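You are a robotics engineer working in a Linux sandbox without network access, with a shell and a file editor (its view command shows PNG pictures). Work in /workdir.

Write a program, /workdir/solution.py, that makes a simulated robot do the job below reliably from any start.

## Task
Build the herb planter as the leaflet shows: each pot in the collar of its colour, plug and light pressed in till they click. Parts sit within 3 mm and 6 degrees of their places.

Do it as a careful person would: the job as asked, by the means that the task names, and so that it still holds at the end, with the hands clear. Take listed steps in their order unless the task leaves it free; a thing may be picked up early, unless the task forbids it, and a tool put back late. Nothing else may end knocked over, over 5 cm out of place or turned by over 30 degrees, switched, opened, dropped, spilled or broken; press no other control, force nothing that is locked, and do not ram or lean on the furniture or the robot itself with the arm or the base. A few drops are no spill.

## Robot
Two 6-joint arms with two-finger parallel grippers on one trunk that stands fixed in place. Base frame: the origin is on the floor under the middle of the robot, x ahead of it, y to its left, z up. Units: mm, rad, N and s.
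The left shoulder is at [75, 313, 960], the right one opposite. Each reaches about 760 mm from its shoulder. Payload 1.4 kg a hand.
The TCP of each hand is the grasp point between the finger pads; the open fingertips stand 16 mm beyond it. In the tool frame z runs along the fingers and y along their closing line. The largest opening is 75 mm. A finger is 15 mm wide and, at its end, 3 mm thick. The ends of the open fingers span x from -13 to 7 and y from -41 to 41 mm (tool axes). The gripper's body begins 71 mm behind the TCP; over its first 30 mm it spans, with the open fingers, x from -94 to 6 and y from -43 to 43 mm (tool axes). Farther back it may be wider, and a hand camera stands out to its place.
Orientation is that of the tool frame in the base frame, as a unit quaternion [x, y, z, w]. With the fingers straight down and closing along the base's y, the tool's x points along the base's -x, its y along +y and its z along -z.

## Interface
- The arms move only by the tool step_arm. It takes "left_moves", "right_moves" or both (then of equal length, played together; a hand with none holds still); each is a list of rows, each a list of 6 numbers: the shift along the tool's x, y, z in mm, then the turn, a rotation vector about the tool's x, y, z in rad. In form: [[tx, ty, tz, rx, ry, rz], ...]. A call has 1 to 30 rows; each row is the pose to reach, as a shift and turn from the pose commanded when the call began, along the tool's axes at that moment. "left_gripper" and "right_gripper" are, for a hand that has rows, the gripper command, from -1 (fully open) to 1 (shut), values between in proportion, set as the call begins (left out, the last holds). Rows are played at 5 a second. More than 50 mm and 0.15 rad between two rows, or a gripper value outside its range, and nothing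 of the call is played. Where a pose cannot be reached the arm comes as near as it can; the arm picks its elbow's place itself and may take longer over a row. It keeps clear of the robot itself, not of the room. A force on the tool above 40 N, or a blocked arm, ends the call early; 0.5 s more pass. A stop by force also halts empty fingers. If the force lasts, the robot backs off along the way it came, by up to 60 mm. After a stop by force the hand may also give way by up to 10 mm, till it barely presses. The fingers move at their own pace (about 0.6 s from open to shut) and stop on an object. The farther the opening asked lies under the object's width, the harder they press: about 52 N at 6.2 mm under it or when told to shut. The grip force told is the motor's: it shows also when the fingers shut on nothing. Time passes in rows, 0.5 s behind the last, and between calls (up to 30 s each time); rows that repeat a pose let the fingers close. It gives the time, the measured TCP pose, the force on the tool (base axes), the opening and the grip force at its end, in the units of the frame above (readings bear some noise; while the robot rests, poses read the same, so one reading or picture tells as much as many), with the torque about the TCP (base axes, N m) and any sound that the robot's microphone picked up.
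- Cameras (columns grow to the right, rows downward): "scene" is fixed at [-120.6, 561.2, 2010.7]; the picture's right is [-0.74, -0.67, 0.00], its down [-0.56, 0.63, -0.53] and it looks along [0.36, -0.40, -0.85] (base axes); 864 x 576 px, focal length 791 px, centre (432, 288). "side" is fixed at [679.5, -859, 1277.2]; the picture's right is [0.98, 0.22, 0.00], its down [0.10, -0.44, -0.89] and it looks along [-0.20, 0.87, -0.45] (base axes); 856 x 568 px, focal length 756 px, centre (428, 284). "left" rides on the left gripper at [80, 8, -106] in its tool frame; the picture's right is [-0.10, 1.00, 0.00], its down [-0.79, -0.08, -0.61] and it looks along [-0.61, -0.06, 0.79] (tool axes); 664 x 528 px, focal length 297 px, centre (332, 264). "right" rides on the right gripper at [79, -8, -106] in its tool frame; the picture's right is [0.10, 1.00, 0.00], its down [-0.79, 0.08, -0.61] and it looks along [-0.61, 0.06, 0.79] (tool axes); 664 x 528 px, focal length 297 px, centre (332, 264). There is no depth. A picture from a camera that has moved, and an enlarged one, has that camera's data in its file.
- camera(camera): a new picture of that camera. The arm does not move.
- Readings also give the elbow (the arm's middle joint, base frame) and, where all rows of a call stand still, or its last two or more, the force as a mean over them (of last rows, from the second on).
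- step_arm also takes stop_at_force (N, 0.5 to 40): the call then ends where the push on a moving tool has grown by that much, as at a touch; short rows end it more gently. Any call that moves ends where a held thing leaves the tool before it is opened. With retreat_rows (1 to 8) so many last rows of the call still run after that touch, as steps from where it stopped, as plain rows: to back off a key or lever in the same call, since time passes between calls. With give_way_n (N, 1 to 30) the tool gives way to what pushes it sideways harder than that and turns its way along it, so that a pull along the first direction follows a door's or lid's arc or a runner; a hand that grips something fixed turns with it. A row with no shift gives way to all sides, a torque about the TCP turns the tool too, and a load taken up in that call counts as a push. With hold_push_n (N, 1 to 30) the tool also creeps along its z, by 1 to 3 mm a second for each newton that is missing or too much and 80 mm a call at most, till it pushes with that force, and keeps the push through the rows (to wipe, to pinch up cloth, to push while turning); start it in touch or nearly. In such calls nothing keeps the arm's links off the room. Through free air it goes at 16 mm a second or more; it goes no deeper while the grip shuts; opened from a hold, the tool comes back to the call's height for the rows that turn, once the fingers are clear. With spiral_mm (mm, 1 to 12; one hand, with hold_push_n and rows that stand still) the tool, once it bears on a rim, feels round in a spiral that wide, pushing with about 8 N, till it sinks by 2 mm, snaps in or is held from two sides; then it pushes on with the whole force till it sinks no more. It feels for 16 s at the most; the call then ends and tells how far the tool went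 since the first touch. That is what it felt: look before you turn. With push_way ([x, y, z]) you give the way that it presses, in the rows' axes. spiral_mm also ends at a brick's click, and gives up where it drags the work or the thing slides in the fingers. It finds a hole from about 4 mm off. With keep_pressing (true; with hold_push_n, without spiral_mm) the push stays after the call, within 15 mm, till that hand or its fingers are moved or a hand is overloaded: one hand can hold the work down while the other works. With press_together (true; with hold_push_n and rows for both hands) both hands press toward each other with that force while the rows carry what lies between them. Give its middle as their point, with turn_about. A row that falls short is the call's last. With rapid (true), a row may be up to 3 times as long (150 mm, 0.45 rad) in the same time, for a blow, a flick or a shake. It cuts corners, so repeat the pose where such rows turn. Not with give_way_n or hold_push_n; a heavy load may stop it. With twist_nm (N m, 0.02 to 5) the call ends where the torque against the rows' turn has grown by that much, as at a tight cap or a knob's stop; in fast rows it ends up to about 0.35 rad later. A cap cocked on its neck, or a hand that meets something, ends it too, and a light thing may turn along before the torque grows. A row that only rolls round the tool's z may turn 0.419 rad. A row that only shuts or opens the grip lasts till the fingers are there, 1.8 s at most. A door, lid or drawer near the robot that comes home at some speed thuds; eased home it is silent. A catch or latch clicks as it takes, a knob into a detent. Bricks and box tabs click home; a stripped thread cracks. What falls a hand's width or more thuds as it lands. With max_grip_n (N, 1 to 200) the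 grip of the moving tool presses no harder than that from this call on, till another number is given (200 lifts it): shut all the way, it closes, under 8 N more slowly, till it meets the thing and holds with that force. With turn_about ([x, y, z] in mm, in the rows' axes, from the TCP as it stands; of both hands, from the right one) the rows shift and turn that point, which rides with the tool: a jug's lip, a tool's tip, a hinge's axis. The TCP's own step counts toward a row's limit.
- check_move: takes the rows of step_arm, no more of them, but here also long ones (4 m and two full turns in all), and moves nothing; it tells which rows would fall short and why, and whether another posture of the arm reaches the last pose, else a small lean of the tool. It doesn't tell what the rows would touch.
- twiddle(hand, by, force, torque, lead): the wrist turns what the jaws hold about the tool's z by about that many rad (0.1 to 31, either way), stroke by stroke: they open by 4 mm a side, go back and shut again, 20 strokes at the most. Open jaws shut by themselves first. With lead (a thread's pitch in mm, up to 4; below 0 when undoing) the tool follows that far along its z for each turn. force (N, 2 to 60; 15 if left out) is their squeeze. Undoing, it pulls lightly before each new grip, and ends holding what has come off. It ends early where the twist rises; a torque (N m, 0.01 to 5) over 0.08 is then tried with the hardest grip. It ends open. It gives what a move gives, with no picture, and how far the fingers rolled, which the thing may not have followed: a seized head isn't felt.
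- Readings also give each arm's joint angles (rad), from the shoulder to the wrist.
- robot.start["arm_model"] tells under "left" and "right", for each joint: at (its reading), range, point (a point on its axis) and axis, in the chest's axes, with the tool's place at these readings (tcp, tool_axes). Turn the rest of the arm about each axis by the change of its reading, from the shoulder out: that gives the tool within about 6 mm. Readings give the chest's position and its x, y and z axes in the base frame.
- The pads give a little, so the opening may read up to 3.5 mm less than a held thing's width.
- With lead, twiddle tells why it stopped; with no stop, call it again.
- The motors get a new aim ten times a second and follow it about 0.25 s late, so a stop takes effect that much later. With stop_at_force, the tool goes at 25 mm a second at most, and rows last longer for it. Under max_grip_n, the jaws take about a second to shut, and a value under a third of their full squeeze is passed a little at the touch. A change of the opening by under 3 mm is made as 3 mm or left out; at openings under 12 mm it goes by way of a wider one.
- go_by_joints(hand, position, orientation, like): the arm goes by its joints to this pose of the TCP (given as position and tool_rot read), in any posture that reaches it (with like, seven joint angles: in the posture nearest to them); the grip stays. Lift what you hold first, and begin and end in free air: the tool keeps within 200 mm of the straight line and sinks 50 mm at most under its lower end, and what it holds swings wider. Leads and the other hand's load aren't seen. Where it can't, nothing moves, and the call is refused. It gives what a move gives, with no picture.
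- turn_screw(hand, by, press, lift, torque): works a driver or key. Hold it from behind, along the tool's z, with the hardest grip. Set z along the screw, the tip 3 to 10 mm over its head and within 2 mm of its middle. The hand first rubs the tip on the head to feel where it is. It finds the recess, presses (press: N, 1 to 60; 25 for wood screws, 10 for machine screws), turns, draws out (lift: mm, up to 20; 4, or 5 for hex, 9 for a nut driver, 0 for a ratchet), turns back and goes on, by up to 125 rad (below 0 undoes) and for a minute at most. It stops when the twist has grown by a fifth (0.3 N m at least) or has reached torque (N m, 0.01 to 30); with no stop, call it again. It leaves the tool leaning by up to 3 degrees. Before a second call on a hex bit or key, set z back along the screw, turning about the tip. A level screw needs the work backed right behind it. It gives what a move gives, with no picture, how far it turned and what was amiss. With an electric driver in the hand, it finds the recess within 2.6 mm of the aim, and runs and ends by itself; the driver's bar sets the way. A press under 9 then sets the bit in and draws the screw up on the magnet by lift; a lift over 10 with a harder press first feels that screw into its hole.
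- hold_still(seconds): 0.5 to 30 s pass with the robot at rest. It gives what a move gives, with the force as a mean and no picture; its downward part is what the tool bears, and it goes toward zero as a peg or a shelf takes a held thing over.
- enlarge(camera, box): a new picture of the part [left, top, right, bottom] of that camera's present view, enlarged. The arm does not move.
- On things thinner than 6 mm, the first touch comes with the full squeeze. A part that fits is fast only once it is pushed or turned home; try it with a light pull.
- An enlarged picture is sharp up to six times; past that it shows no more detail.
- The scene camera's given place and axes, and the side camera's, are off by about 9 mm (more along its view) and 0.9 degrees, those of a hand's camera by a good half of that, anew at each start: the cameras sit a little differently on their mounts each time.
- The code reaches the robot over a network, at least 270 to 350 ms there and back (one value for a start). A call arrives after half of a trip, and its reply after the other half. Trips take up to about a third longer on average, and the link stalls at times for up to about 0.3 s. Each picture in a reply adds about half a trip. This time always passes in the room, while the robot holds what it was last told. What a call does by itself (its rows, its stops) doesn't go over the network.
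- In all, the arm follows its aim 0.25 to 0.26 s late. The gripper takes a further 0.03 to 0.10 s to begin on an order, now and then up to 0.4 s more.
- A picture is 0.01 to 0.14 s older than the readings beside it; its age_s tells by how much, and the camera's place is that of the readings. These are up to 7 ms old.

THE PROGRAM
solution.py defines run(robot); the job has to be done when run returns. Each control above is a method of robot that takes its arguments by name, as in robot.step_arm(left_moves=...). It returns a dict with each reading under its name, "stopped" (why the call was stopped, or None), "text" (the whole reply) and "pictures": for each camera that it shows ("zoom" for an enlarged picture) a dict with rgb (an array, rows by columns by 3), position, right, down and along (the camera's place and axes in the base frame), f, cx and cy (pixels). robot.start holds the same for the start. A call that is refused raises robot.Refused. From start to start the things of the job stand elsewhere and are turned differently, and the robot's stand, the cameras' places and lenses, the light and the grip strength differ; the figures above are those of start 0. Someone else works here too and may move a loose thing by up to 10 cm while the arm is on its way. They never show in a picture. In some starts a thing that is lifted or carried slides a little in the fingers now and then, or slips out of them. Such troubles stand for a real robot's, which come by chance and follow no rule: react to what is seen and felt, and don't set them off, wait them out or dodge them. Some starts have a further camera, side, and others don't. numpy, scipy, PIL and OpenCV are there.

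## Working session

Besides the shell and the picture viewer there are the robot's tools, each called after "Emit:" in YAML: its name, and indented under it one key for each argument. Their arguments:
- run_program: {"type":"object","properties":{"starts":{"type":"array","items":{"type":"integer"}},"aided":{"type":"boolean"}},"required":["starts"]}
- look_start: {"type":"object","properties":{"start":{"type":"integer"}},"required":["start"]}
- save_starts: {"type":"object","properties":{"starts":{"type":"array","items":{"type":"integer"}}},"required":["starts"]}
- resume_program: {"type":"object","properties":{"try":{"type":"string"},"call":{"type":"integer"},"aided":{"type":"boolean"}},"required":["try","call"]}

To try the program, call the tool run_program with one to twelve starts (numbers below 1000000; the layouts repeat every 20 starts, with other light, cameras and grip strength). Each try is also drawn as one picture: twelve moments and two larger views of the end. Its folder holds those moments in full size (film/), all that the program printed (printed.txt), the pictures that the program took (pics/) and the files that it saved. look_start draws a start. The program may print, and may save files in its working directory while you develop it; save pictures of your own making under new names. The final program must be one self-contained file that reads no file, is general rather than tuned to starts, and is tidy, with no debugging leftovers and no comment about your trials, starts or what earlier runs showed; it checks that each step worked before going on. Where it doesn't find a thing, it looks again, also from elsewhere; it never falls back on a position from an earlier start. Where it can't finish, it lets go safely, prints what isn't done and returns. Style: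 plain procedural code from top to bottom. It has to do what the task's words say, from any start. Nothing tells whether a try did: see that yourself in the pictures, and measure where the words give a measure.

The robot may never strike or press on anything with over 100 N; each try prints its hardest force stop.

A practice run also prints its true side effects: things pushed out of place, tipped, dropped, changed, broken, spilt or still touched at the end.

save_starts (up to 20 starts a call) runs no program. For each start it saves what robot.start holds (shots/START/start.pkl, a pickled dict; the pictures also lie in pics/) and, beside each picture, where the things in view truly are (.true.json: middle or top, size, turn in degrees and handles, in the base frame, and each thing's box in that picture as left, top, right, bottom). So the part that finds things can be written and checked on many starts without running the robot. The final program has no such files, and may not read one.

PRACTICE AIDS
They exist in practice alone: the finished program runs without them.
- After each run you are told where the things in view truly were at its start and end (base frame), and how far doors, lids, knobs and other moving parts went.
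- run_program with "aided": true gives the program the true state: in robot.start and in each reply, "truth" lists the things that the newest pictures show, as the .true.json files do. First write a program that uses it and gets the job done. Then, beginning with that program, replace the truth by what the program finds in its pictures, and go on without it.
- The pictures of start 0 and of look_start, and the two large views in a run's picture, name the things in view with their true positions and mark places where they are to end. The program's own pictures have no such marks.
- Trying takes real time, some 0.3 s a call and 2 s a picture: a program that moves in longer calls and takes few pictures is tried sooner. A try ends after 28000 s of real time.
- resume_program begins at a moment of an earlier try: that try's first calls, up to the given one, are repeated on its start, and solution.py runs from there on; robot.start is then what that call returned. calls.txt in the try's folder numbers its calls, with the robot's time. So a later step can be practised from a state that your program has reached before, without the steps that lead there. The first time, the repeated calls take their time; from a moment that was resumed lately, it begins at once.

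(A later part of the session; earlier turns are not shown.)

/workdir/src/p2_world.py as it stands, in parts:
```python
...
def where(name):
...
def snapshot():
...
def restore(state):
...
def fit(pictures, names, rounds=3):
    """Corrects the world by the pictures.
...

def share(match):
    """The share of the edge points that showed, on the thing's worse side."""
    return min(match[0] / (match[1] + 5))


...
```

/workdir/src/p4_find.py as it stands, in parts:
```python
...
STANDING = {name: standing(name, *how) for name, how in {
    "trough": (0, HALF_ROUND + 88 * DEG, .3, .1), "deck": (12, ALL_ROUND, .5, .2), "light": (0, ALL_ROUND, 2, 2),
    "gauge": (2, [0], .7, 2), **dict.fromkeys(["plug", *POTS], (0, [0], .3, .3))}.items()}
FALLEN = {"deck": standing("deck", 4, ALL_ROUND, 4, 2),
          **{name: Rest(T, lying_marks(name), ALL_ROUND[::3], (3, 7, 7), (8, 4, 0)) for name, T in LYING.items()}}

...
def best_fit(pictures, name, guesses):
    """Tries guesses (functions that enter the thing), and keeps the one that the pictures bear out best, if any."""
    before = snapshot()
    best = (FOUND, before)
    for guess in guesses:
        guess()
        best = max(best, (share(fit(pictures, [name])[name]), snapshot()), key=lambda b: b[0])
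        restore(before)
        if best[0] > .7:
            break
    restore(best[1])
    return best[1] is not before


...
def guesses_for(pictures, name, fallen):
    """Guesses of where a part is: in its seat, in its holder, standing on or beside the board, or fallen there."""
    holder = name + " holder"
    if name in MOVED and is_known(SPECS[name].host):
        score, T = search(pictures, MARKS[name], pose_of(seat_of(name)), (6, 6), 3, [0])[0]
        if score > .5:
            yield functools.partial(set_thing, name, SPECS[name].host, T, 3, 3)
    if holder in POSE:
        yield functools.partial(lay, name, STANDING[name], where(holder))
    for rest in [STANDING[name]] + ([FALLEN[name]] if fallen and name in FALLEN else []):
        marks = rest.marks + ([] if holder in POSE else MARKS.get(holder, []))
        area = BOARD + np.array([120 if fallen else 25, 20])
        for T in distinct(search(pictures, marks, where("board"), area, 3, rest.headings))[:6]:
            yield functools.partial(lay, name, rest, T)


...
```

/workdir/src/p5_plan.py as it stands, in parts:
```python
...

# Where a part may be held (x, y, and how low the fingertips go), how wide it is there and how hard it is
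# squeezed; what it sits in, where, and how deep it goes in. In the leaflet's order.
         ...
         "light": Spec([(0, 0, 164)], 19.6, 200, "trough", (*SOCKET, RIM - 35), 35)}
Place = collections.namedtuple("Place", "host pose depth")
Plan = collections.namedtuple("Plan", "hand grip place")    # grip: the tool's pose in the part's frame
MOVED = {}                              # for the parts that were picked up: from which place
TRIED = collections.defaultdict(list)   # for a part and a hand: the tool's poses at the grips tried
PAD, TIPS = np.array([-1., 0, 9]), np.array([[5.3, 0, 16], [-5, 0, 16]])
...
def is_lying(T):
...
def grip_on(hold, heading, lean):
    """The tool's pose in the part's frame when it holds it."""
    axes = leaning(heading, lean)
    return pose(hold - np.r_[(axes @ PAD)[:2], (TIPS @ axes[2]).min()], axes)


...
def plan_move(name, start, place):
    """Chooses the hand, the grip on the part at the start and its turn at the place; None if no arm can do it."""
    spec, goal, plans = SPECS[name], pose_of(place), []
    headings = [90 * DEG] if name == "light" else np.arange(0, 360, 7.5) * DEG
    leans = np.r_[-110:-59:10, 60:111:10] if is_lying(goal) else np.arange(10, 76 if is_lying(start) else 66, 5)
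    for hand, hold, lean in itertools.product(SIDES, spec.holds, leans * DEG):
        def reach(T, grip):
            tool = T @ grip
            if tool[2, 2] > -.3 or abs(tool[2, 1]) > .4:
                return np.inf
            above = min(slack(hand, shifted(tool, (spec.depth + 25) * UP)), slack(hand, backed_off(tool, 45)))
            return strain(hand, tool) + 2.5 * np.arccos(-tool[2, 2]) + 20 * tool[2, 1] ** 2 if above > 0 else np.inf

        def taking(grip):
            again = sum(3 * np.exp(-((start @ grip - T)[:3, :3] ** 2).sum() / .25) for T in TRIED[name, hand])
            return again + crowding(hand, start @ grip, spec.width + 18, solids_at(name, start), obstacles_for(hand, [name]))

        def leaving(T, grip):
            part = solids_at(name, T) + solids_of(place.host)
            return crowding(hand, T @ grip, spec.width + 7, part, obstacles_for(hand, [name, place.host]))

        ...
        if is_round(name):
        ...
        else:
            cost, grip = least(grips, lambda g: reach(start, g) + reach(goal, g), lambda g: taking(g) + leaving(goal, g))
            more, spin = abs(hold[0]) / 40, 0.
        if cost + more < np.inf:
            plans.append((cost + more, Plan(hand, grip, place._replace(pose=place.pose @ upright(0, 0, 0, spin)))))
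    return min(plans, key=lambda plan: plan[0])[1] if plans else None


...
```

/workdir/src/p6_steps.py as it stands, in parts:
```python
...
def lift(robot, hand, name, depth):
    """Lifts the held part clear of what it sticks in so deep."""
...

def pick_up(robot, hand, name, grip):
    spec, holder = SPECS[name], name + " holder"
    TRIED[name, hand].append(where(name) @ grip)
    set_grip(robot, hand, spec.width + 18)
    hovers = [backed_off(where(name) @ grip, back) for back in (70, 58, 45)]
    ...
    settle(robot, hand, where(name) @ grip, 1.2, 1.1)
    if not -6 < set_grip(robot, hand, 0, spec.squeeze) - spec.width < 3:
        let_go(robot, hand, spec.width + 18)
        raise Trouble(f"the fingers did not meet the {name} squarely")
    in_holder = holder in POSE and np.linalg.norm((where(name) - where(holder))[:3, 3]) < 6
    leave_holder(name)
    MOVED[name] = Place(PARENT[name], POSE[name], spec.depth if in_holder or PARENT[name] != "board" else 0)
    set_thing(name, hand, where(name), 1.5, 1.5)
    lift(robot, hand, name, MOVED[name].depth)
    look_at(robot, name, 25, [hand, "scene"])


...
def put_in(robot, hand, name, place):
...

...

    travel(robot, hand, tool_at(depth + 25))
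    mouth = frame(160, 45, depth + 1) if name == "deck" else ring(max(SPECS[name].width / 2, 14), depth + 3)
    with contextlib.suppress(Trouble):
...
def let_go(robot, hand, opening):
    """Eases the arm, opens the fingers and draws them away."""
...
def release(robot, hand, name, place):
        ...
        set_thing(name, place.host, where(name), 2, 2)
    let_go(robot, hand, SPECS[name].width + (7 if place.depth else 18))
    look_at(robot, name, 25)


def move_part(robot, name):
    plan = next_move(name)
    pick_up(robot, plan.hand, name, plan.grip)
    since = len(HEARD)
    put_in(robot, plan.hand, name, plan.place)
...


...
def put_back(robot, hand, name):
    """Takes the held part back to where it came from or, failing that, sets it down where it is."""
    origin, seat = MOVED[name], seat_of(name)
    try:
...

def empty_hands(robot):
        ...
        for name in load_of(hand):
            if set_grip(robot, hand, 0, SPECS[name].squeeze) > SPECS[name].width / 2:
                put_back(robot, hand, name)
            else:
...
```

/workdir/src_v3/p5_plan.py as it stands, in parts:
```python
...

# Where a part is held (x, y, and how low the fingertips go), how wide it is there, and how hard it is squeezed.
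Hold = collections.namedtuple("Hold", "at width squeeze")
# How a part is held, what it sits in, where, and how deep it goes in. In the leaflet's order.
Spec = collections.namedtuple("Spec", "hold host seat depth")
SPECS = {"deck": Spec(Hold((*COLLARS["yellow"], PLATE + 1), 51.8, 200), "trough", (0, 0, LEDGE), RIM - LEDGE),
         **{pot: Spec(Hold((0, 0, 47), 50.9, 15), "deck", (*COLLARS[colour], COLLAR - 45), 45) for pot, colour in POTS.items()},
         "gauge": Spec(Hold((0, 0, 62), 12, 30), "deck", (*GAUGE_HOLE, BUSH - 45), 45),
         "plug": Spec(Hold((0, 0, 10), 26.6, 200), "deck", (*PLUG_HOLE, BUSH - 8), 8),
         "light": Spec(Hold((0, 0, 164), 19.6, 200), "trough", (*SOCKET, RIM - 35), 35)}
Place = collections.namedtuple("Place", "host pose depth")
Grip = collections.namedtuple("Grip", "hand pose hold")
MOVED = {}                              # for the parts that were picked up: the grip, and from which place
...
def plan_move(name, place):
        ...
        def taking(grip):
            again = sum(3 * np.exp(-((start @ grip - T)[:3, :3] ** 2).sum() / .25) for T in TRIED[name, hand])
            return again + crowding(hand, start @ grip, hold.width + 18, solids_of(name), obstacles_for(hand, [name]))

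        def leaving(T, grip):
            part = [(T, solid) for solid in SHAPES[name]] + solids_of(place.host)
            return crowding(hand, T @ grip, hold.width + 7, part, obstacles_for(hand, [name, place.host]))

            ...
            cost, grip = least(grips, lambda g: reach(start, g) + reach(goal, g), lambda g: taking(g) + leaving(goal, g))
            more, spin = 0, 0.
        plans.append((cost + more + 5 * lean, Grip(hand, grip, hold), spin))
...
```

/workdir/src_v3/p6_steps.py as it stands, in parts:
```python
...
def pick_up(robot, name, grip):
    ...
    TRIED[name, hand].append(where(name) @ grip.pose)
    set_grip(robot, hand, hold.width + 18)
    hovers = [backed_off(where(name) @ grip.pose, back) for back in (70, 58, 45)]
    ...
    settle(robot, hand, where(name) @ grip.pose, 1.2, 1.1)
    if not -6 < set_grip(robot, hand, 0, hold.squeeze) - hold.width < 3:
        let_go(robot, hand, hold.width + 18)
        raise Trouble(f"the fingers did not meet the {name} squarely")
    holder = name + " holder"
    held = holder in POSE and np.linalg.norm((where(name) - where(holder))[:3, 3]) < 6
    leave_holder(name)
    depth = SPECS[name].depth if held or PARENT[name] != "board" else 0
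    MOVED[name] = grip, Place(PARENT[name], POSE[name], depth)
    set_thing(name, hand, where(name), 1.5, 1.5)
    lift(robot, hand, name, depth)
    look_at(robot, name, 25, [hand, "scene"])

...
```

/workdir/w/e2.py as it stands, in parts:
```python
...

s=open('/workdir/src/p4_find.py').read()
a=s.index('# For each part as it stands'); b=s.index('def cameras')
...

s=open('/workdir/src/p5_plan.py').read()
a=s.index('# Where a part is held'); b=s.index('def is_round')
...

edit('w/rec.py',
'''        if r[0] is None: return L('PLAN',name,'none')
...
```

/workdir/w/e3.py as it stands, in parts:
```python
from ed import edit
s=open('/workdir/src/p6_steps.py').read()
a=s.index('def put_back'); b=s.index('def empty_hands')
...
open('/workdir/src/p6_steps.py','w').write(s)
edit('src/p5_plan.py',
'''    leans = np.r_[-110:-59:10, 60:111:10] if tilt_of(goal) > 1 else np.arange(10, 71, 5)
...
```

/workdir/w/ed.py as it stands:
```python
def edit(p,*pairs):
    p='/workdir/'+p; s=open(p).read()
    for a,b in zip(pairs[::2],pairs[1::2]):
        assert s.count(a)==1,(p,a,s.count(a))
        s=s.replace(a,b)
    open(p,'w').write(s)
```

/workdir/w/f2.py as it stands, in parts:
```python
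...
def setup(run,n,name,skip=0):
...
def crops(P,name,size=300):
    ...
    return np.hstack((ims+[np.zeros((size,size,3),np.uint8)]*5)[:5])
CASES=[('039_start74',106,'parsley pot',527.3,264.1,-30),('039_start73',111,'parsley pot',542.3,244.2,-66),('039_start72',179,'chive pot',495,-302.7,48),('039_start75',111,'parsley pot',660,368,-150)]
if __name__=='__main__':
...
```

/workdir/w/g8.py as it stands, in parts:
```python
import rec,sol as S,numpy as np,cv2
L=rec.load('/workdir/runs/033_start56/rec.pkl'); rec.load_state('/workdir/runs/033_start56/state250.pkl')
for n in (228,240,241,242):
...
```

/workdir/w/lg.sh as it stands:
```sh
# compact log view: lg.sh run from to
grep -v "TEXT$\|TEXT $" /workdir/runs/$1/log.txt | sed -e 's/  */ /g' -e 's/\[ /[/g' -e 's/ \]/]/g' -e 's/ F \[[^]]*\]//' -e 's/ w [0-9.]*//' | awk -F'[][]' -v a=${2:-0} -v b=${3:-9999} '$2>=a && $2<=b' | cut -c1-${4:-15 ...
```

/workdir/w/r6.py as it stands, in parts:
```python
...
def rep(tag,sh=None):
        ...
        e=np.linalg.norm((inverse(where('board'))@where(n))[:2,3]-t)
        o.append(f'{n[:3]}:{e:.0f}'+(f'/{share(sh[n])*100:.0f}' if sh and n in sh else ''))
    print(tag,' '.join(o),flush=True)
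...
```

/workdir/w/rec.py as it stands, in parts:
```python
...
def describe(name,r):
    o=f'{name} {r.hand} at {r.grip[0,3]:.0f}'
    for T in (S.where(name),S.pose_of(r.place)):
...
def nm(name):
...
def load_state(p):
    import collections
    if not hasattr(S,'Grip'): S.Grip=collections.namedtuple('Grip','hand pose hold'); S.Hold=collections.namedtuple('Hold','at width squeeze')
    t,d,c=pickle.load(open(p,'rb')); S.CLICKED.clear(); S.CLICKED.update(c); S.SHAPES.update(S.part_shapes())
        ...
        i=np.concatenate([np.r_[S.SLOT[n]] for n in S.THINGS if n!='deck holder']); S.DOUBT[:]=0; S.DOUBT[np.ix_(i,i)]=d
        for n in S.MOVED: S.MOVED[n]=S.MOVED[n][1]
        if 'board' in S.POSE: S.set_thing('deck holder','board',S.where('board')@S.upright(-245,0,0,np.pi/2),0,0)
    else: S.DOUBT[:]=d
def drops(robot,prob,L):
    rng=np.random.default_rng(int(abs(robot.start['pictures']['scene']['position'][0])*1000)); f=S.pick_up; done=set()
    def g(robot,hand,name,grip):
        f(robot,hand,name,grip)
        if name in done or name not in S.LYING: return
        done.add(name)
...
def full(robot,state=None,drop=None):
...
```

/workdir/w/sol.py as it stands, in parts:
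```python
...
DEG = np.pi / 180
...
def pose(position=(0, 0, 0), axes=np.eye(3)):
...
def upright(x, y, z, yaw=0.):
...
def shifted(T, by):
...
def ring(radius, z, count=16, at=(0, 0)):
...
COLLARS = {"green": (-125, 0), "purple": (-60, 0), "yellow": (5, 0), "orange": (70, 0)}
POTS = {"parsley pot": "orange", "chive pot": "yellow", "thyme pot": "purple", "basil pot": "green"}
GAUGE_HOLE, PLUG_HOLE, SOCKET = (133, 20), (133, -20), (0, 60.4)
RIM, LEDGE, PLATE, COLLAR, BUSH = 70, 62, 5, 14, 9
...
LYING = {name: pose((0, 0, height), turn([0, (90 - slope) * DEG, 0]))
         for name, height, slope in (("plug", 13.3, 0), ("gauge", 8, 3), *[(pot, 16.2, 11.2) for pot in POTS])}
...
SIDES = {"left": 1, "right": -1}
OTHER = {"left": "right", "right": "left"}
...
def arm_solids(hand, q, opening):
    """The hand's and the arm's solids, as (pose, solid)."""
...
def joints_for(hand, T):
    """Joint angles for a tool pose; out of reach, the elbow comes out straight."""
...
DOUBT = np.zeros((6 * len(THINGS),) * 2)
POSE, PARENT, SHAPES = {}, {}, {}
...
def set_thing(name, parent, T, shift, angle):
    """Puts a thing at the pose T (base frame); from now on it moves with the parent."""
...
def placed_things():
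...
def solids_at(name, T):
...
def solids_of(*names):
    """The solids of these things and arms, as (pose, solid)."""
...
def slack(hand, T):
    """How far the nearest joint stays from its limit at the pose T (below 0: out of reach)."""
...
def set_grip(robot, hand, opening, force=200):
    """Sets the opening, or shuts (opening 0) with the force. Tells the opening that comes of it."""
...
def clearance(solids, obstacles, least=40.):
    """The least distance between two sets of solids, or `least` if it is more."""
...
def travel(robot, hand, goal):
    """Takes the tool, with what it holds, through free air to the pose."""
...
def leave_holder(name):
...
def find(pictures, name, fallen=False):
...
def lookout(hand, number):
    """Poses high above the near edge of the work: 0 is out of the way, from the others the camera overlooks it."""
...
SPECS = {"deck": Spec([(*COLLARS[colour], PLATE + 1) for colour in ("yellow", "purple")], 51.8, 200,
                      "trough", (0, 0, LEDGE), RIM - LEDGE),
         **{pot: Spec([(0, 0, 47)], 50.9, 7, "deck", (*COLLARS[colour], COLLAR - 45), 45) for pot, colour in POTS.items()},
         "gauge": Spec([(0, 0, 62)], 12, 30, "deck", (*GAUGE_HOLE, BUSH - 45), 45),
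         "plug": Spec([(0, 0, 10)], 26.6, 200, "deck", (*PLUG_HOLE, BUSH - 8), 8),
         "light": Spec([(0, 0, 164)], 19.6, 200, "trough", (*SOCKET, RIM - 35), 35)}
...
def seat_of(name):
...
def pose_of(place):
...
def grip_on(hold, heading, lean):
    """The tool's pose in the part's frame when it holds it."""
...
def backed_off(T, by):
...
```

```bash
cd /workdir/w; python - <<'EOF'
from ed import edit
edit('src/p2_world.py','''def share(match):
    """The share of the edge points that showed, on the thing's worse side."""
    return min(match[0] / (match[1] + 5))
''','''def share(name, match):
    """The share of the thing's edge points that showed; if it is not round, on its worse side."""
    return match[0].sum() / (match[1].sum() + 10) if name in LYING else min(match[0] / (match[1] + 5))
''')
edit('src/p4_find.py','''        guess()
        best = max(best, (share(fit(pictures, [name])[name]), snapshot()), key=lambda b: b[0])
        restore(before)
''','''        guess()
        height = where(name)[2, 3]
        score = share(name, fit(pictures, [name])[name])
        if score > best[0] and (name == "board" or where(name)[2, 3] > height - 8):     # a part cannot sink in
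            best = (score, snapshot())
        restore(before)
''','ALL_ROUND[::3], (3, 7, 7), (8, 4, 0)','ALL_ROUND[::6], (3, 8, 8), (10, 4, 0)',
'rest.headings))[:6]:','rest.headings))[:6 if rest is STANDING[name] else 15]:')
EOF
sed -i 's/share(sh\[n\])/share(n,sh[n])/' r6.py; sh mk.sh; cd ..; grep -H "FIND.*True" runs/039*/log.txt | awk -F'[][]' '$2>20' | sed -e 's/  */ /g' -e 's/runs.039_start//' -e 's/.log.txt//' | cut -c1-90; for s in 70 71 72 73 74 75; do echo $s $(grep -h -A1 "PRINT Trouble" runs/039_start$s/log.txt | grep STATE | awk '{print $3}'); done
```

```text
70:[183] FIND chive pot True [ 470.9 -288.2 776.9 -33.9 73.2 42.8]
70:[465] FIND gauge True [534.2 251.6 765.2 -62.9 65. 71.2]
71:[149] FIND parsley pot True [513.8 262.2 775.8 -23.8 75.4 28. ]
71:[354] FIND thyme pot True [528.5 281.8 776.4 44.5 69.5 -51.2]
71:[483] FIND basil pot True [ 427. -336.4 760.3 0.1 -0.1 -90. ]
72:[209] FIND chive pot True [ 495. -302.7 777.2 -31.8 74.2 37.6]
72:[216] FIND plug True [ 505.1 -328.7 760.2 0. 0.1 -90. ]
72:[284] FIND chive pot True [ 440.8 -101.7 777.1 61.4 60.2 -75. ]
72:[435] FIND plug True [ 509. -329. 760. 0. 0.1 -90. ]
72:[435] FIND basil pot True [ 455.4 -374.9 777.3 -50.4 67. 59.2]
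72:[533] FIND gauge True [537.5 249.7 765.8 -69.2 61.5 78.1]
73:[127] FIND parsley pot True [542.3 244.2 777.5 46.7 67.6 -53.6]
73:[344] FIND chive pot True [575. -71.8 790.6 -0.1 0.5 -90. ]
73:[391] FIND chive pot True [573.1 -72. 790.8 -0.1 0.6 -89.7]
73:[417] FIND chive pot True [572.9 -72.1 790.9 -0.3 0.6 -89.6]
73:[442] FIND chive pot True [572.8 -71.8 791.3 -0.1 0.7 -89.6]
73:[468] FIND chive pot True [572.7 -71.8 791.4 -0. 0.7 -89.6]
73:[493] FIND chive pot True [572.6 -71.8 791.6 0.1 0.7 -89.6]
74:[122] FIND parsley pot True [527.3 264.1 777.8 17.8 77.4 -26.3]
75:[134] FIND thyme pot True [423.8 277.1 759.8 -0.1 -0. -90. ]
70 174 456
71 140 345 476
72 179 209 277 426 524
73 111 148 321 368 396 421 447 472 498
74 106 122 129 136 143 150
75 111 141 169 197 225 253
```

```bash
cd /workdir/w; cat > f3.py <<'EOF'
from f2 import *
C=[('039_start70',174,'chive pot',470.9,-288.2),('039_start70',456,'gauge',534,251.6),('039_start71',140,'parsley pot',513.8,262),('039_start71',345,'thyme pot',528.5,281.8),('039_start72',179,'chive pot',495,-302.7),('039_start72',277,'chive pot',440.8,-101.7),('039_start72',426,'basil pot',455.4,-375),('039_start72',524,'gauge',537.5,249.7),('039_start73',111,'parsley pot',542.3,244.2),('039_start74',106,'parsley pot',527.3,264.1),('039_start75',111,'parsley pot',615,375),('039_start75',141,'parsley pot',615,375),('033_start56',223,'thyme pot',388,302),('039_start73',321,'chive pot',0,0)]
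if len(sys.argv)>2: exec(sys.argv[2])
f=S.fit
for run,n,name,x,y in C[int(sys.argv[1])::2]:
    S.fit=f; P=setup(run,n,name); R=[]
    def fit(pics,names,*a):
        r=f(pics,names,*a); T=S.where(name); R.append((S.share(name,r[name]),T)); return r
    S.fit=fit; t=time.time(); ok=S.find(P,name,True)
    true=[(k,s) for k,(s,T) in enumerate(R) if np.hypot(T[0,3]-x,T[1,3]-y)<(12 if '75' in run else 5) and s>.3]
    print(run[-2:],n,name[:3],ok and S.where(name)[:3,3],'true',' '.join(f'{k}:{s:.2f}' for k,s in true),'| false %.2f'%max([0]+[s for k,(s,T) in enumerate(R) if k not in dict(true)]),len(R),f'{time.time()-t:.0f}s',flush=True)
EOF
(python f3.py 0 > o1.txt 2>&1 & python f3.py 1 > o2.txt 2>&1; wait); cat o1.txt o2.txt | sort
```

```text
56 223 thy [388.1 301.8 775.8] true 3:0.65 5:0.66 13:0.59 | false 0.29 18 5s
70 174 chi [ 470.9 -288.2  776.9] true 4:0.73 | false 0.20 5 4s
70 456 gau [534.2 251.6 765.2] true 6:0.66 | false 0.60 19 9s
71 140 par [513.7 262.2 775.8] true 4:0.66 17:0.61 | false 0.22 18 9s
71 345 thy [528.6 281.9 776.4] true 6:0.63 7:0.60 10:0.62 13:0.61 | false 0.23 18 11s
72 179 chi [ 495.3 -302.4  777.3] true 7:0.66 12:0.70 | false 0.27 13 9s
72 277 chi [ 440.8 -101.7  777.1] true 3:0.73 | false 0.07 4 4s
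72 426 bas [ 455.3 -374.9  777.2] true 4:0.62 6:0.66 | false 0.32 18 9s
72 524 gau [537.5 249.7 765.8] true 4:0.74 | false 0.14 5 3s
73 111 par [542.2 244.8 777.3] true 6:0.55 7:0.50 9:0.56 16:0.58 | false 0.20 18 8s
73 321 chi False true  | false 0.20 18 7s
74 106 par [528.2 264.3 777.3] true 6:0.47 16:0.44 | false 0.24 18 9s
75 111 par [620.7 331.2 765.8] true  | false 0.45 18 11s
75 141 par False true  | false 0.28 18 7s
```

```bash
cd /workdir/w; cat > f4.py <<'EOF'
from f2 import *
P=setup('039_start70',456,'gauge'); name='gauge'; f=S.fit; rows=[]
def fit(pics,names,*a):
    r=f(pics,names,*a); T=S.where(name); s=S.share(name,r[name])
    if s>.3: print(T[:3,3],T[:3,2]*100,r[name].sum(1),'%.2f'%s); rows.append(crops(P,name,260))
    return r
S.fit=fit; S.find(P,name,True); cv2.imwrite('a.png',np.vstack(rows[:3])[:,:1040,::-1])
EOF
python f4.py
```

```text
[531.9 256.4 769.1] [ 8.7 99.5  4. ] [ 85 131   0] 0.60
[538.8 340.7 773. ] [ -7.3 -99.6  -5.7] [ 72 124   5] 0.54
[534.2 251.6 765.2] [ 2.9 99.2 12.1] [ 87 121   0] 0.66
[541.6 279.7 758.4] [ 9.3 99.6  0.7] [23 61  8] 0.32
[547.  337.9 763.7] [-16.6 -98.5   3.5] [ 50 111   3] 0.41
```

View /workdir/w/a.png

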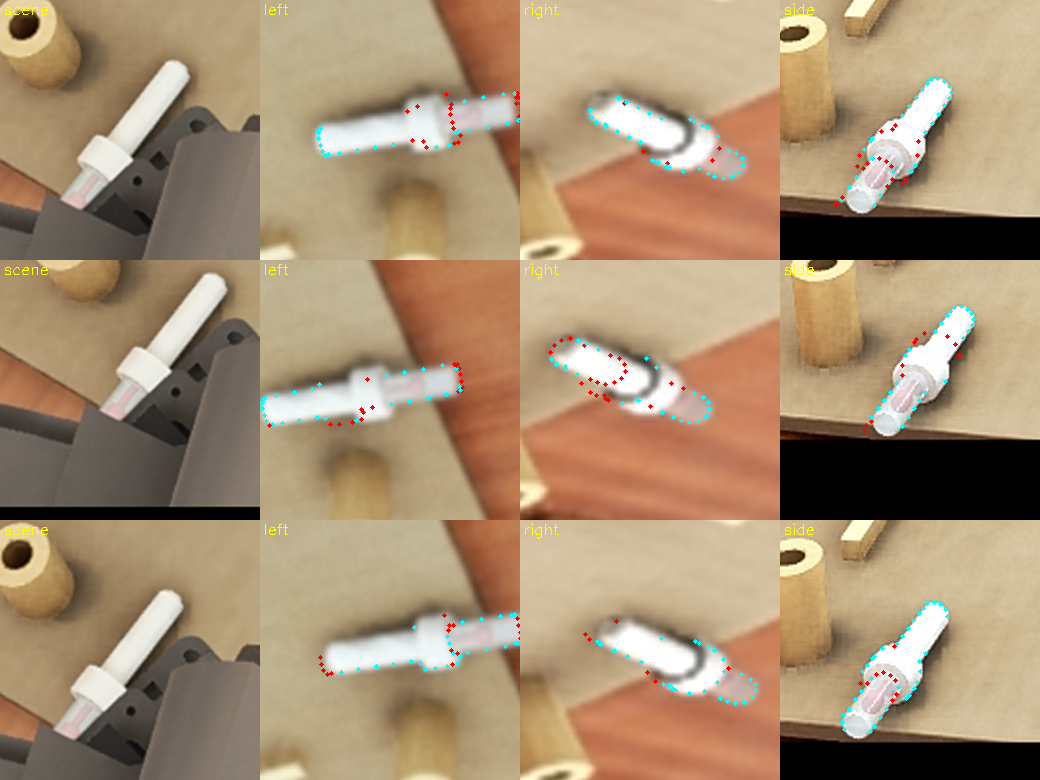

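```bash
cd /workdir; sh w/lg.sh 039_start70 28 82 140 | grep -v "travel\|TEXT" | sed 's/ dL.*//' | head -32; echo; sh w/lg.sh 039_start71 30 108 140 | grep "fit\|feel" | sed 's/ dL.*//' | head -24
```

```text
[28] glide l miss [-2.3 -1.7 -0.3] 
[30] settle l miss [-0.2 -0.3 -0.6] 
[31] fit le tro:9/30/0 dec:252/331/5 at [552.8 172.2 774. 0. -0.4 0.1]
[33] settle l miss [0.3 -0.4 0.1] 
[34] grip l (0, 200) 50.6 50.9
[35] glide l miss [-7.6 0.5 -8.7] inhand [-66. -2.4 21.1 -26.8 132.7 11.1] 
[37] settle l miss [-4.1 1.3 -4.2] inhand [-66. -2.4 21.1 -26.8 132.7 11.1] 
[39] fit lesc tro:73/104/0 dec:431/638/62 inhand [-68. -3.4 20.2 -27.1 126.2 11.5]
[46] settle l miss [3.8 2.5 0.2] off [-2.5 5.6 33.1 0.5 0.1 1.3] 
[50] fit leriscsi tro:161/177/0 dec:646/860/2 off [-8.9 4.5 20. -2.5 6.7 -1.9]
[52] settle l miss [-3.2 2.3 -1.1] off [-2.3 -3.6 12.7 -0.7 0.2 -0.1] 
[56] fit leriscsi tro:141/145/0 dec:659/936/5 off [1.3 -6.6 12.8 -0.9 -0.1 -0.7]
[58] settle l miss [-0.6 -0.9 -1.2] off [1. -0.6 13. -0.1 -0.1 -0.1] 
[62] fit leriscsi tro:86/91/0 dec:619/918/3 off [-0.5 0. 13.3 -0.2 0. 0.]
[64] feel_in l miss [-0.6 1.4 -8.1] off [-1.6 -0.8 -1.2 -0.8 0.5 0.1] 
[68] fit leriscsi tro:402/438/0 dec:437/525/0 off [-0.9 -0.8 -0. -0.2 -0. -0.2]
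[69] glide l miss [1.4 1. 3.8] off [-0.9 1.4 1.2 0.1 -0.3 -0.1] 
[73] fit leriscsi tro:402/440/1 dec:432/508/0 off [-0.5 0.4 0.1 -0.1 -0. -0.2]
[74] glide l miss [-1.4 -1.5 0.2] 
[75] grip l (58.8,) 58.8 0.1
[76] glide l miss [3.5 -4.3 11.] 
[80] fit leriscsi tro:396/474/0 dec:701/799/2 off [-1. 0.1 0. 0.1 -0. -0.3]
[80] STATE 80

[30] fit le tro:19/23/0 dec:301/342/0 at [557.1 180.1 773.7 0.1 -0.4 -0.4]
[37] fit lesc tro:91/126/18 dec:338/465/50 inhand [-67.5 -3. 20.2 -25.8 127.6 12.]
[46] fit leriscsi tro:187/196/0 dec:1099/1305/5 off [-2.2 5.3 25.2 -0.3 1.8 0.8]
[52] fit leriscsi tro:153/160/0 dec:1017/1300/3 off [-1.6 1.4 13.5 -0.2 0.5 -0.]
[58] fit leriscsi tro:147/150/0 dec:1008/1301/5 off [0.7 -0.6 13.2 -0.3 0.6 -0.2]
[64] fit leriscsi tro:149/150/0 dec:1002/1297/10 off [0. 0.8 11.7 0. 0.5 0.2]
[66] feel_in l miss [-2. 0.5 -0.9] off [-0.4 -2.3 6.8 -0.7 -0.2 -0.] 
[70] fit leriscsi tro:203/222/0 dec:862/1051/17 off [0. -3.5 6.7 -1.6 0.1 -0.9]
[76] fit leriscsi tro:128/130/0 dec:885/1169/4 off [-0.9 -2.4 14.4 -0.5 1.4 -0.1]
[82] fit leriscsi tro:164/168/0 dec:871/1148/3 off [0.9 -1.9 11.7 -0.3 0.7 -0.1]
[88] fit leriscsi tro:149/152/0 dec:868/1150/2 off [0.6 1.8 16.1 0. 0.6 0.1]
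[90] feel_in l miss [-2.6 1.1 -7.] off [-1.4 -2.3 -0.5 -1. 0.7 0.5] 
[94] fit leriscsi tro:301/338/0 dec:568/718/0 off [-1.2 -1.1 1.1 -0.7 0.1 0.]
[99] fit leriscsi tro:343/379/0 dec:543/671/0 off [0.9 0.3 0.1 0.2 0.1 -0.3]
[106] fit leriscsi tro:471/530/0 dec:926/1092/6 off [0.8 0. -0.1 0.1 0.1 -0.3]
```

```bash
cd /workdir; for s in 70 71 72 73 74 75; do echo -n "$s: "; awk '/PLAN deck/{f=1} f&&/fit.* off/{print; exit}' runs/039_start$s/log.txt | sed -e 's/.*off//' -e 's/dL.*//' | tr '\n' ' '; awk '/PLAN deck/{f=1} f&&/inhand/{print} /PLAN pars/{exit}' runs/039_start$s/log.txt | sed -e 's/.*inhand//' -e 's/dL.*//' | sed -n '2p;3p' | tr '\n' ' '; grep -c "feel_in" <(awk '/PLAN deck/{f=1} f{print} /PLAN pars/{exit}' runs/039_start$s/log.txt); done; cd w; cat > k4.py <<'EOF'
import rec,sol as S,numpy as np,glob,pickle
np.set_printoptions(precision=2,suppress=True,linewidth=200)
for s in (70,72,73):
    run=f'/workdir/runs/039_start{s}'; n=sorted(int(f.split('state')[-1][:-4]) for f in glob.glob(run+'/state[0-9]*.pkl'))[1]
    rec.load_state(f'{run}/state{n}.pkl'); S.set_thing('deck','board',S.where('deck holder')@S.upright(0,0,12),1,1)
    st,goal=S.where('deck'),S.pose_of(S.seat_of('deck')); hand='left'; R=[]
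    for lean in range(30,66,5):
        for h in np.arange(-30,120,3.75):
            g=S.grip_on(np.array([5,0,6]),h*S.DEG,lean*S.DEG)
            sl=[S.slack(hand,T) for T in (st@g,S.backed_off(st@g,45),goal@g,S.shifted(goal,33*S.UP)@g,S.backed_off(goal@g,45))]
            if min(sl)>-.1:
                o={}
                for tag,T,w,things in(('s',st,70,[(n,S.solids_of(n)) for n in S.placed_things()]),('g',goal,59,[('deck',S.solids_at('deck',goal))]+[(n,S.solids_of(n)) for n in S.placed_things() if n!='deck'])):
                  for b in (0,20,55):
                    A=S.arm_solids(hand,S.joints_for(hand,S.backed_off(T@g,b)),w)
                    for n,so in things:
                        for part,sel in(('fin',A[2:6] if n in('deck','trough') else A[:6]),('body',A[6:])):
                            c=S.clearance(sel,so,10)
                            if c<6: o[tag+n[:4]+part]=min(o.get(tag+n[:4]+part,9),round(float(c),1))
                R.append((min(list(o.values())+[6]),lean,h,np.array(sl),o))
    for r in sorted(R,key=lambda r:-min(r[0],4)-20*r[3].min())[:4]: print(s,*r[1:])
EOF
python k4.py
```

```text
70:  [-8.9  4.5 20.  -2.5  6.7 -1.9]    [-66.   -2.4  21.1 -26.8 132.7  11.1]   [-68.   -3.4  20.2 -27.1 126.2  11.5]   1
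71:  [-2.2  5.3 25.2 -0.3  1.8  0.8]    [-67.2  -2.8  20.2 -25.6 127.9  11.9]   [-67.5  -3.   20.2 -25.8 127.6  12. ]   2
72:  [-2.8  0.7 23.9 -1.   3.5  0.2]    [-66.6  -3.2  21.2 -26.2 133.1  10.9]   [-67.2  -2.9  21.3 -26.2 133.   10.7]   1
73:  [-4.1 -4.  23.2 -3.8  5.9 -4.7]    [-65.9  -3.   21.4 -26.5 132.7  10.7]   [-67.3  -2.6  19.6 -27.3 130.9  11.8]   1
74:  [-3.9  0.6 28.2 -0.8  1.6  0.7]    [-65.   -4.8  22.  -35.4 130.9  14.4]   [-66.7  -3.8  22.4 -34.9 131.   13.9]   1
75:  [-6.1  3.9 24.6 -2.2  7.5 -1.7]    [-67.7  -2.6  20.8 -26.4 133.1  11.1]   [-66.9  -2.9  20.8 -26.8 132.9  11. ]   1
70 45 63.75 [0.36 0.26 0.32 0.25 0.39] {'stroufin': 2.1, 'sdeckfin': 5.6}
70 55 33.75 [0.62 0.59 0.57 0.52 0.65] {'stroufin': -3.4}
70 60 26.25 [0.63 0.59 0.61 0.57 0.69] {'sboarbody': -4.8, 'stroufin': -1.7, 'sdeckbody': -1.4, 'gdeckbody': -1.4, 'gtroubody': -1.8}
70 55 37.5 [0.57 0.55 0.6  0.55 0.68] {'stroufin': -4.5, 'stroubody': 4.2}
72 55 33.75 [0.64 0.62 0.53 0.49 0.62] {'stroufin': -2.6}
72 55 52.5 [0.49 0.48 0.62 0.58 0.72] {'stroufin': -2.5, 'stroubody': -2.8, 'sdeckfin': 5.6, 'gdeckfin': 5.9}
72 55 37.5 [0.6  0.58 0.56 0.52 0.65] {'stroufin': -3.7, 'stroubody': 3.4}
72 50 56.25 [0.54 0.48 0.48 0.42 0.56] {'stroufin': -2.1, 'stroubody': 1.7}
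73 45 63.75 [0.36 0.3  0.33 0.25 0.39] {'stroufin': 3.8, 'sdeckfin': 5.6}
73 45 56.25 [0.54 0.49 0.35 0.28 0.42] {'stroufin': 3.1}
73 45 60.0 [0.45 0.4  0.35 0.27 0.41] {'stroufin': 3.1}
73 50 56.25 [0.52 0.46 0.53 0.47 0.6 ] {'stroufin': -1.0, 'stroubody': 3.1}
```

```bash
cd /workdir/w; cat > k7.py <<'EOF'
import rec,sol as S,numpy as np,time
rec.load_state('/workdir/runs/039_start74/state122.pkl'); name='parsley pot'; sp=S.SPECS[name]
for holds,w in (([(0,0,47)],44.9),([(0,0,47)],40.9),([(0,0,22)],39),([(0,0,14)],37),([(0,0,6)],35.5)):
    S.SPECS[name]=sp._replace(holds=holds,width=w); t=time.time(); p=rec.nm(name); print(holds,w,p and rec.describe(name,p),round(time.time()-t))
EOF
python k7.py
```

```text
[(0, 0, 47)] 44.9 None 3
[(0, 0, 47)] 40.9 None 3
[(0, 0, 22)] 39 None 37
[(0, 0, 14)] 37 None 24
[(0, 0, 6)] 35.5 None 22
```

```bash
cd /workdir/w; python - <<'EOF'
from ed import edit
s=open('/workdir/src/p5_plan.py').read()
a=s.index('# Where a part may be held'); b=s.index('Place = collections')
s=s[:a]+'''# Where a part is held (x, y, and how low the fingertips go), how wide it is there, and how hard it is squeezed.
Hold = collections.namedtuple("Hold", "at width squeeze")
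# How a part may be held (the best way first), what it sits in, where, and how deep it goes in. In the leaflet's order.
Spec = collections.namedtuple("Spec", "holds host seat depth")
POT_HOLDS = [Hold((0, 0, 47), 50.9, 7), Hold((0, 0, 16), 37.5, 15)]
SPECS = {"deck": Spec([Hold((*COLLARS["yellow"], PLATE + 1), 51.8, 200)], "trough", (0, 0, LEDGE), RIM - LEDGE),
         **{pot: Spec(POT_HOLDS, "deck", (*COLLARS[colour], COLLAR - 45), 45) for pot, colour in POTS.items()},
         "gauge": Spec([Hold((0, 0, 62), 12, 30)], "deck", (*GAUGE_HOLE, BUSH - 45), 45),
         "plug": Spec([Hold((0, 0, 10), 26.6, 200)], "deck", (*PLUG_HOLE, BUSH - 8), 8),
         "light": Spec([Hold((0, 0, 164), 19.6, 200)], "trough", (*SOCKET, RIM - 35), 35)}
'''+s[b:]
open('/workdir/src/p5_plan.py','w').write(s)
edit('src/p5_plan.py',
'''"hand grip place")    # grip: the tool's pose in the part's frame
MOVED = {}                              # for the parts that were picked up: from which place
''','''"hand hold grip place")     # grip: the tool's pose in the part's frame
MOVED = {}                              # for the parts that were picked up: by which hold, and from which place
''',
'return pose(hold - np.r_','return pose(hold.at - np.r_',
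'spec.width + 18','hold.width + 18','spec.width + 7','hold.width + 7',
'more, spin = abs(hold[0]) / 40, 0.','more, spin = 0, 0.',
'''            plans.append((cost + more, Plan(hand, grip, place._replace(pose=place.pose @ upright(0, 0, 0, spin)))))
''','''            turned = place._replace(pose=place.pose @ upright(0, 0, 0, spin))
            plans.append((cost + more + 50 * spec.holds.index(hold), Plan(hand, hold, grip, turned)))
''',
'''    for hand, hold, lean in itertools.product(SIDES, spec.holds, leans * DEG):
''','''    for hand, hold, lean in itertools.product(SIDES, spec.holds[:None if is_lying(goal) else 1], leans * DEG):
''')
edit('src/p6_steps.py',
'''def pick_up(robot, hand, name, grip):
    spec, holder = SPECS[name], name + " holder"
''','''def pick_up(robot, hand, name, hold, grip):
''',
'set_grip(robot, hand, spec.width + 18)','set_grip(robot, hand, hold.width + 18)',
'set_grip(robot, hand, 0, spec.squeeze) - spec.width < 3','set_grip(robot, hand, 0, hold.squeeze) - hold.width < 3',
'let_go(robot, hand, spec.width + 18)','let_go(robot, hand, hold.width + 18)',
'''    in_holder = holder in POSE and np.linalg.norm((where(name) - where(holder))[:3, 3]) < 6
    leave_holder(name)
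    MOVED[name] = Place(PARENT[name], POSE[name], spec.depth if in_holder or PARENT[name] != "board" else 0)
    set_thing(name, hand, where(name), 1.5, 1.5)
    lift(robot, hand, name, MOVED[name].depth)
''','''    holder = name + " holder"
    in_holder = holder in POSE and np.linalg.norm((where(name) - where(holder))[:3, 3]) < 6
    depth = SPECS[name].depth if in_holder or PARENT[name] != "board" else 0
    MOVED[name] = hold, Place(PARENT[name], POSE[name], depth)
    leave_holder(name)
    set_thing(name, hand, where(name), 1.5, 1.5)
    lift(robot, hand, name, depth)
''',
'ring(max(SPECS[name].width / 2, 14), depth + 3)','ring(max(MOVED[name][0].width / 2, 14), depth + 3)',
'let_go(robot, hand, SPECS[name].width + (7','let_go(robot, hand, MOVED[name][0].width + (7',
'''    pick_up(robot, plan.hand, name, plan.grip)
''','''    travel(robot, OTHER[plan.hand], lookout(OTHER[plan.hand], 1))
    pick_up(robot, plan.hand, name, plan.hold, plan.grip)
''',
'origin, seat = MOVED[name], seat_of(name)','origin, seat = MOVED[name][1], seat_of(name)',
'''            if set_grip(robot, hand, 0, SPECS[name].squeeze) > SPECS[name].width / 2:
''','''            hold = MOVED[name][0]
            if set_grip(robot, hand, 0, hold.squeeze) > hold.width / 2:
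''')
edit('w/rec.py',"    def g(robot,hand,name,grip):\n        f(robot,hand,name,grip)\n","    def g(robot,hand,name,*a):\n        f(robot,hand,name,*a)\n",
"        for n in S.MOVED: S.MOVED[n]=S.MOVED[n][1]\n","",
"    else: S.DOUBT[:]=d\n","    else: S.DOUBT[:]=d\n    for n,v in S.MOVED.items():\n        if isinstance(v,S.Place): S.MOVED[n]=(S.SPECS[n].holds[0],v)\n        elif not isinstance(v[0],S.Hold): S.MOVED[n]=(S.SPECS[n].holds[0],v[1])\n",
"; S.Hold=collections.namedtuple('Hold','at width squeeze')","",
"{r.hand} at {r.grip[0,3]:.0f}","{r.hand} w{r.hold.width:.0f}")
EOF
sh mk.sh; cat > k7.py <<'EOF'
import rec,sol as S,numpy as np,time
rec.load_state('/workdir/runs/039_start74/state122.pkl'); name='parsley pot'
t=time.time(); p=rec.nm(name); print(p and rec.describe(name,p),round(time.time()-t))
EOF
python k7.py; python k3.py 039_start70,039_start71,039_start72,039_start73 dec
```

```text
parsley pot left w38 | head 1 lean 25 top -29 | head -90 lean 21 top -90 to board 2
start70 deck left w52 | head 68 lean 45 | head -23 lean 45 to trough 1s
start71 deck left w52 | head 7 lean 25 | head -83 lean 25 to board 5s
start72 deck left w52 | head 68 lean 45 | head -23 lean 45 to trough 1s
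start73 deck left w52 | head 68 lean 45 | head -22 lean 45 to trough 1s
```

```bash
cd /workdir; cat > solution.py <<'EOF'
import sys; sys.path.insert(0,'/workdir/w')
import rec
def run(robot): rec.full(robot,None,{'pot':.35,'gauge':.5,'plug':.8})
EOF
cd w; python r6.py 028_start25 028_start3
```

```text
start25 s tro:6 dec:5 bas:5 chi:4 thy:4 par:5 plu:5 gau:7 lig:6
   0 5 tro:6/84 dec:5/56 bas:5/80 chi:5/80 thy:5/76 par:5/57 plu:5/81 gau:6/63 lig:6/74
start3 s tro:0 dec:0 bas:0 chi:0 thy:1 par:-- plu:1 gau:3 lig:2
   find parsley pot True
   0 5 tro:0/82 dec:1/69 bas:0/82 chi:0/76 thy:1/88 par:0 plu:0/86 gau:1/56 lig:1/82
```

Emit:
run_program:
  starts: [57,61,74,76,77,78]

```text
start 57: the program ran to its end; ended at 1883 s after 798 calls; force stops 0; side effects: none; picture: runs/040_start57/film.png
truly, at the start (base frame, mm): pot deck middle [550.0, 175.0, 780.0], turned 0.0 degrees; basil net pot middle [430.0, -400.0, 791.0], turned -90.0 degrees; thyme net pot middle [425.0, 280.0, 791.0], turned -90.0 degrees; chive net pot middle [430.0, -315.0, 791.0], turned -90.0 degrees; parsley net pot middle [510.0, 280.0, 791.0], turned -90.0 degrees; water gauge middle [585.0, 280.0, 806.0], turned -90.0 degrees; filler plug middle [505.0, -320.0, 772.0], turned -90.0 degrees; planter light middle [597.0, -360.0, 851.0], turned -90.0 degrees
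truly, at the end (base frame, mm): pot deck middle [580.0, -71.0, 830.0], turned -90.0 degrees; basil net pot middle [580.0, 55.0, 822.0], turned 18.0 degrees; thyme net pot middle [580.0, -11.0, 822.0], turned -90.0 degrees; chive net pot middle [580.0, -75.0, 822.0], turned 38.0 degrees; parsley net pot middle [581.0, -140.0, 822.0], turned -105.0 degrees; water gauge middle [601.0, -203.0, 831.0], turned -148.0 degrees; filler plug middle [561.0, -204.0, 835.0], turned -90.0 degrees; planter light middle [605.0, -71.0, 887.0], turned -90.0 degrees
truly, parts that move: nutcracker lever turns from -95 (shut) to 0 (open) degrees: -95 at the start, -95 to -95 on the way, -95 at the end
[235] Trouble: dev drop chi
[322] Trouble: the right arm fell short: stopped in row 17 (right hand): the held thing left the tool; the commanded pose is now the measured one
[798] The planter is built.
real s 2596 cpu 251

start 61: the program ran to its end; ended at 1345 s after 551 calls; force stops 0; side effects: hp thyme on the floor; picture: runs/040_start61/film.png
truly, at the start (base frame, mm): pot deck middle [550.0, 175.0, 780.0], turned 0.0 degrees; basil net pot middle [430.0, -400.0, 791.0], turned -90.0 degrees; thyme net pot middle [425.0, 280.0, 791.0], turned -90.0 degrees; chive net pot middle [430.0, -315.0, 791.0], turned -90.0 degrees; parsley net pot middle [510.0, 280.0, 791.0], turned -90.0 degrees; water gauge middle [585.0, 280.0, 806.0], turned -90.0 degrees; filler plug middle [505.0, -320.0, 772.0], turned -90.0 degrees; planter light middle [597.0, -360.0, 851.0], turned -90.0 degrees
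truly, at the end (base frame, mm): 
[81] Trouble: the deck is not where it was
[179] Trouble: dev drop par
[407] Trouble: dev drop thy
[437] Trouble: neither hand can take the thyme pot
[551] Not done: thyme pot, basil pot, gauge, plug, light
real s 1652 cpu 296

start 74: the program ran to its end; ended at 564 s after 219 calls; force stops 0; side effects: none; picture: runs/040_start74/film.png
truly, at the start (base frame, mm): pot deck middle [550.0, 175.0, 780.0], turned 0.0 degrees; basil net pot middle [430.0, -400.0, 791.0], turned -90.0 degrees; thyme net pot middle [425.0, 280.0, 791.0], turned -90.0 degrees; chive net pot middle [430.0, -315.0, 791.0], turned -90.0 degrees; parsley net pot middle [510.0, 280.0, 791.0], turned -90.0 degrees; water gauge middle [585.0, 280.0, 806.0], turned -90.0 degrees; filler plug middle [505.0, -320.0, 772.0], turned -90.0 degrees; planter light middle [597.0, -360.0, 851.0], turned -90.0 degrees
truly, at the end (base frame, mm): pot deck middle [578.0, -70.0, 830.0], turned -90.0 degrees; basil net pot middle [430.0, -400.0, 791.0], turned -90.0 degrees; thyme net pot middle [425.0, 280.0, 791.0], turned -90.0 degrees; chive net pot middle [430.0, -315.0, 791.0], turned -90.0 degrees; parsley net pot middle [564.0, 253.0, 783.0], turned 54.0 degrees; water gauge middle [585.0, 280.0, 806.0], turned -90.0 degrees; filler plug middle [505.0, -320.0, 772.0], turned -90.0 degrees; planter light middle [597.0, -360.0, 851.0], turned -90.0 degrees
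[173] Trouble: dev drop par
[189] Trouble: neither hand can take the parsley pot
[196] Trouble: neither hand can take the parsley pot
[203] Trouble: neither hand can take the parsley pot
[219] Not done: parsley pot, chive pot, thyme pot, basil pot, gauge, plug, light
real s 700 cpu 106

start 76: the program ran to its end; ended at 927 s after 369 calls; force stops 0; side effects: hp chive on the floor; picture: runs/040_start76/film.png
truly, at the start (base frame, mm): pot deck middle [550.0, 175.0, 780.0], turned 0.0 degrees; basil net pot middle [430.0, -400.0, 791.0], turned -90.0 degrees; thyme net pot middle [425.0, 280.0, 791.0], turned -90.0 degrees; chive net pot middle [430.0, -315.0, 791.0], turned -90.0 degrees; parsley net pot middle [510.0, 280.0, 791.0], turned -90.0 degrees; water gauge middle [585.0, 280.0, 806.0], turned -90.0 degrees; filler plug middle [505.0, -320.0, 772.0], turned -90.0 degrees; planter light middle [597.0, -360.0, 851.0], turned -90.0 degrees
truly, at the end (base frame, mm): pot deck middle [581.0, -70.0, 830.0], turned -90.0 degrees; basil net pot middle [430.0, -400.0, 791.0], turned -90.0 degrees; thyme net pot middle [425.0, 280.0, 791.0], turned -90.0 degrees; parsley net pot middle [582.0, -140.0, 822.0], turned -142.0 degrees; water gauge middle [585.0, 280.0, 806.0], turned -90.0 degrees; filler plug middle [505.0, -320.0, 772.0], turned -90.0 degrees; planter light middle [597.0, -360.0, 851.0], turned -90.0 degrees
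[225] Trouble: dev drop chi
[255] Trouble: not found: chive pot
[283] Trouble: not found: chive pot
[311] Trouble: not found: chive pot
[369] Not done: chive pot, thyme pot, basil pot, gauge, plug, light
real s 1145 cpu 214

start 77: the program ran to its end; ended at 1629 s after 667 calls; force stops 0; side effects: none; picture: runs/040_start77/film.png
truly, at the start (base frame, mm): pot deck middle [550.0, 175.0, 780.0], turned 0.0 degrees; basil net pot middle [430.0, -400.0, 791.0], turned -90.0 degrees; thyme net pot middle [425.0, 280.0, 791.0], turned -90.0 degrees; chive net pot middle [430.0, -315.0, 791.0], turned -90.0 degrees; parsley net pot middle [510.0, 280.0, 791.0], turned -90.0 degrees; water gauge middle [585.0, 280.0, 806.0], turned -90.0 degrees; filler plug middle [505.0, -320.0, 772.0], turned -90.0 degrees; planter light middle [597.0, -360.0, 851.0], turned -90.0 degrees; planter board middle [550.0, -70.0, 778.0], turned -90.0 degrees; herb trough middle [590.0, -70.0, 796.0], turned -90.0 degrees
truly, at the end (base frame, mm): pot deck middle [580.0, -70.0, 830.0], turned -90.0 degrees; basil net pot middle [580.0, 55.0, 822.0], turned -60.0 degrees; thyme net pot middle [580.0, -10.0, 822.0], turned -92.0 degrees; chive net pot middle [580.0, -76.0, 822.0], turned -38.0 degrees; parsley net pot middle [580.0, -141.0, 822.0], turned -105.0 degrees; water gauge middle [601.0, -203.0, 831.0], turned -74.0 degrees; filler plug middle [560.0, -203.0, 835.0], turned -90.0 degrees; planter light middle [605.0, -71.0, 887.0], turned -90.0 degrees
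truly, parts that move: nutcracker lever turns from -95 (shut) to 0 (open) degrees: -95 at the start, -95 to -95 on the way, -95 at the end
[266] Trouble: the thyme pot is not where it was
[414] Trouble: dev drop gau
[466] Trouble: the gauge is not where it was
[667] The planter is built.
real s 2283 cpu 238

start 78: the program ran to its end; ended at 1570 s after 651 calls; force stops 0; side effects: none; picture: runs/040_start78/film.png
truly, at the start (base frame, mm): pot deck middle [550.0, 175.0, 780.0], turned 0.0 degrees; basil net pot middle [430.0, -400.0, 791.0], turned -90.0 degrees; thyme net pot middle [425.0, 280.0, 791.0], turned -90.0 degrees; chive net pot middle [430.0, -315.0, 791.0], turned -90.0 degrees; parsley net pot middle [510.0, 280.0, 791.0], turned -90.0 degrees; water gauge middle [585.0, 280.0, 806.0], turned -90.0 degrees; filler plug middle [505.0, -320.0, 772.0], turned -90.0 degrees; planter light middle [597.0, -360.0, 851.0], turned -90.0 degrees
truly, at the end (base frame, mm): pot deck middle [580.0, -70.0, 830.0], turned -90.0 degrees; basil net pot middle [579.0, 55.0, 822.0], turned -60.0 degrees; thyme net pot middle [580.0, -10.0, 822.0], turned -83.0 degrees; chive net pot middle [580.0, -75.0, 822.0], turned -45.0 degrees; parsley net pot middle [580.0, -140.0, 822.0], turned -157.0 degrees; water gauge middle [601.0, -203.0, 831.0], turned -156.0 degrees; filler plug middle [560.0, -203.0, 835.0], turned -91.0 degrees; planter light middle [605.0, -71.0, 887.0], turned -90.0 degrees
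truly, parts that move: nutcracker lever turns from -95 (shut) to 0 (open) degrees: -95 at the start, -95 to -95 on the way, -95 at the end
[651] The planter is built.
real s 2226 cpu 241
```

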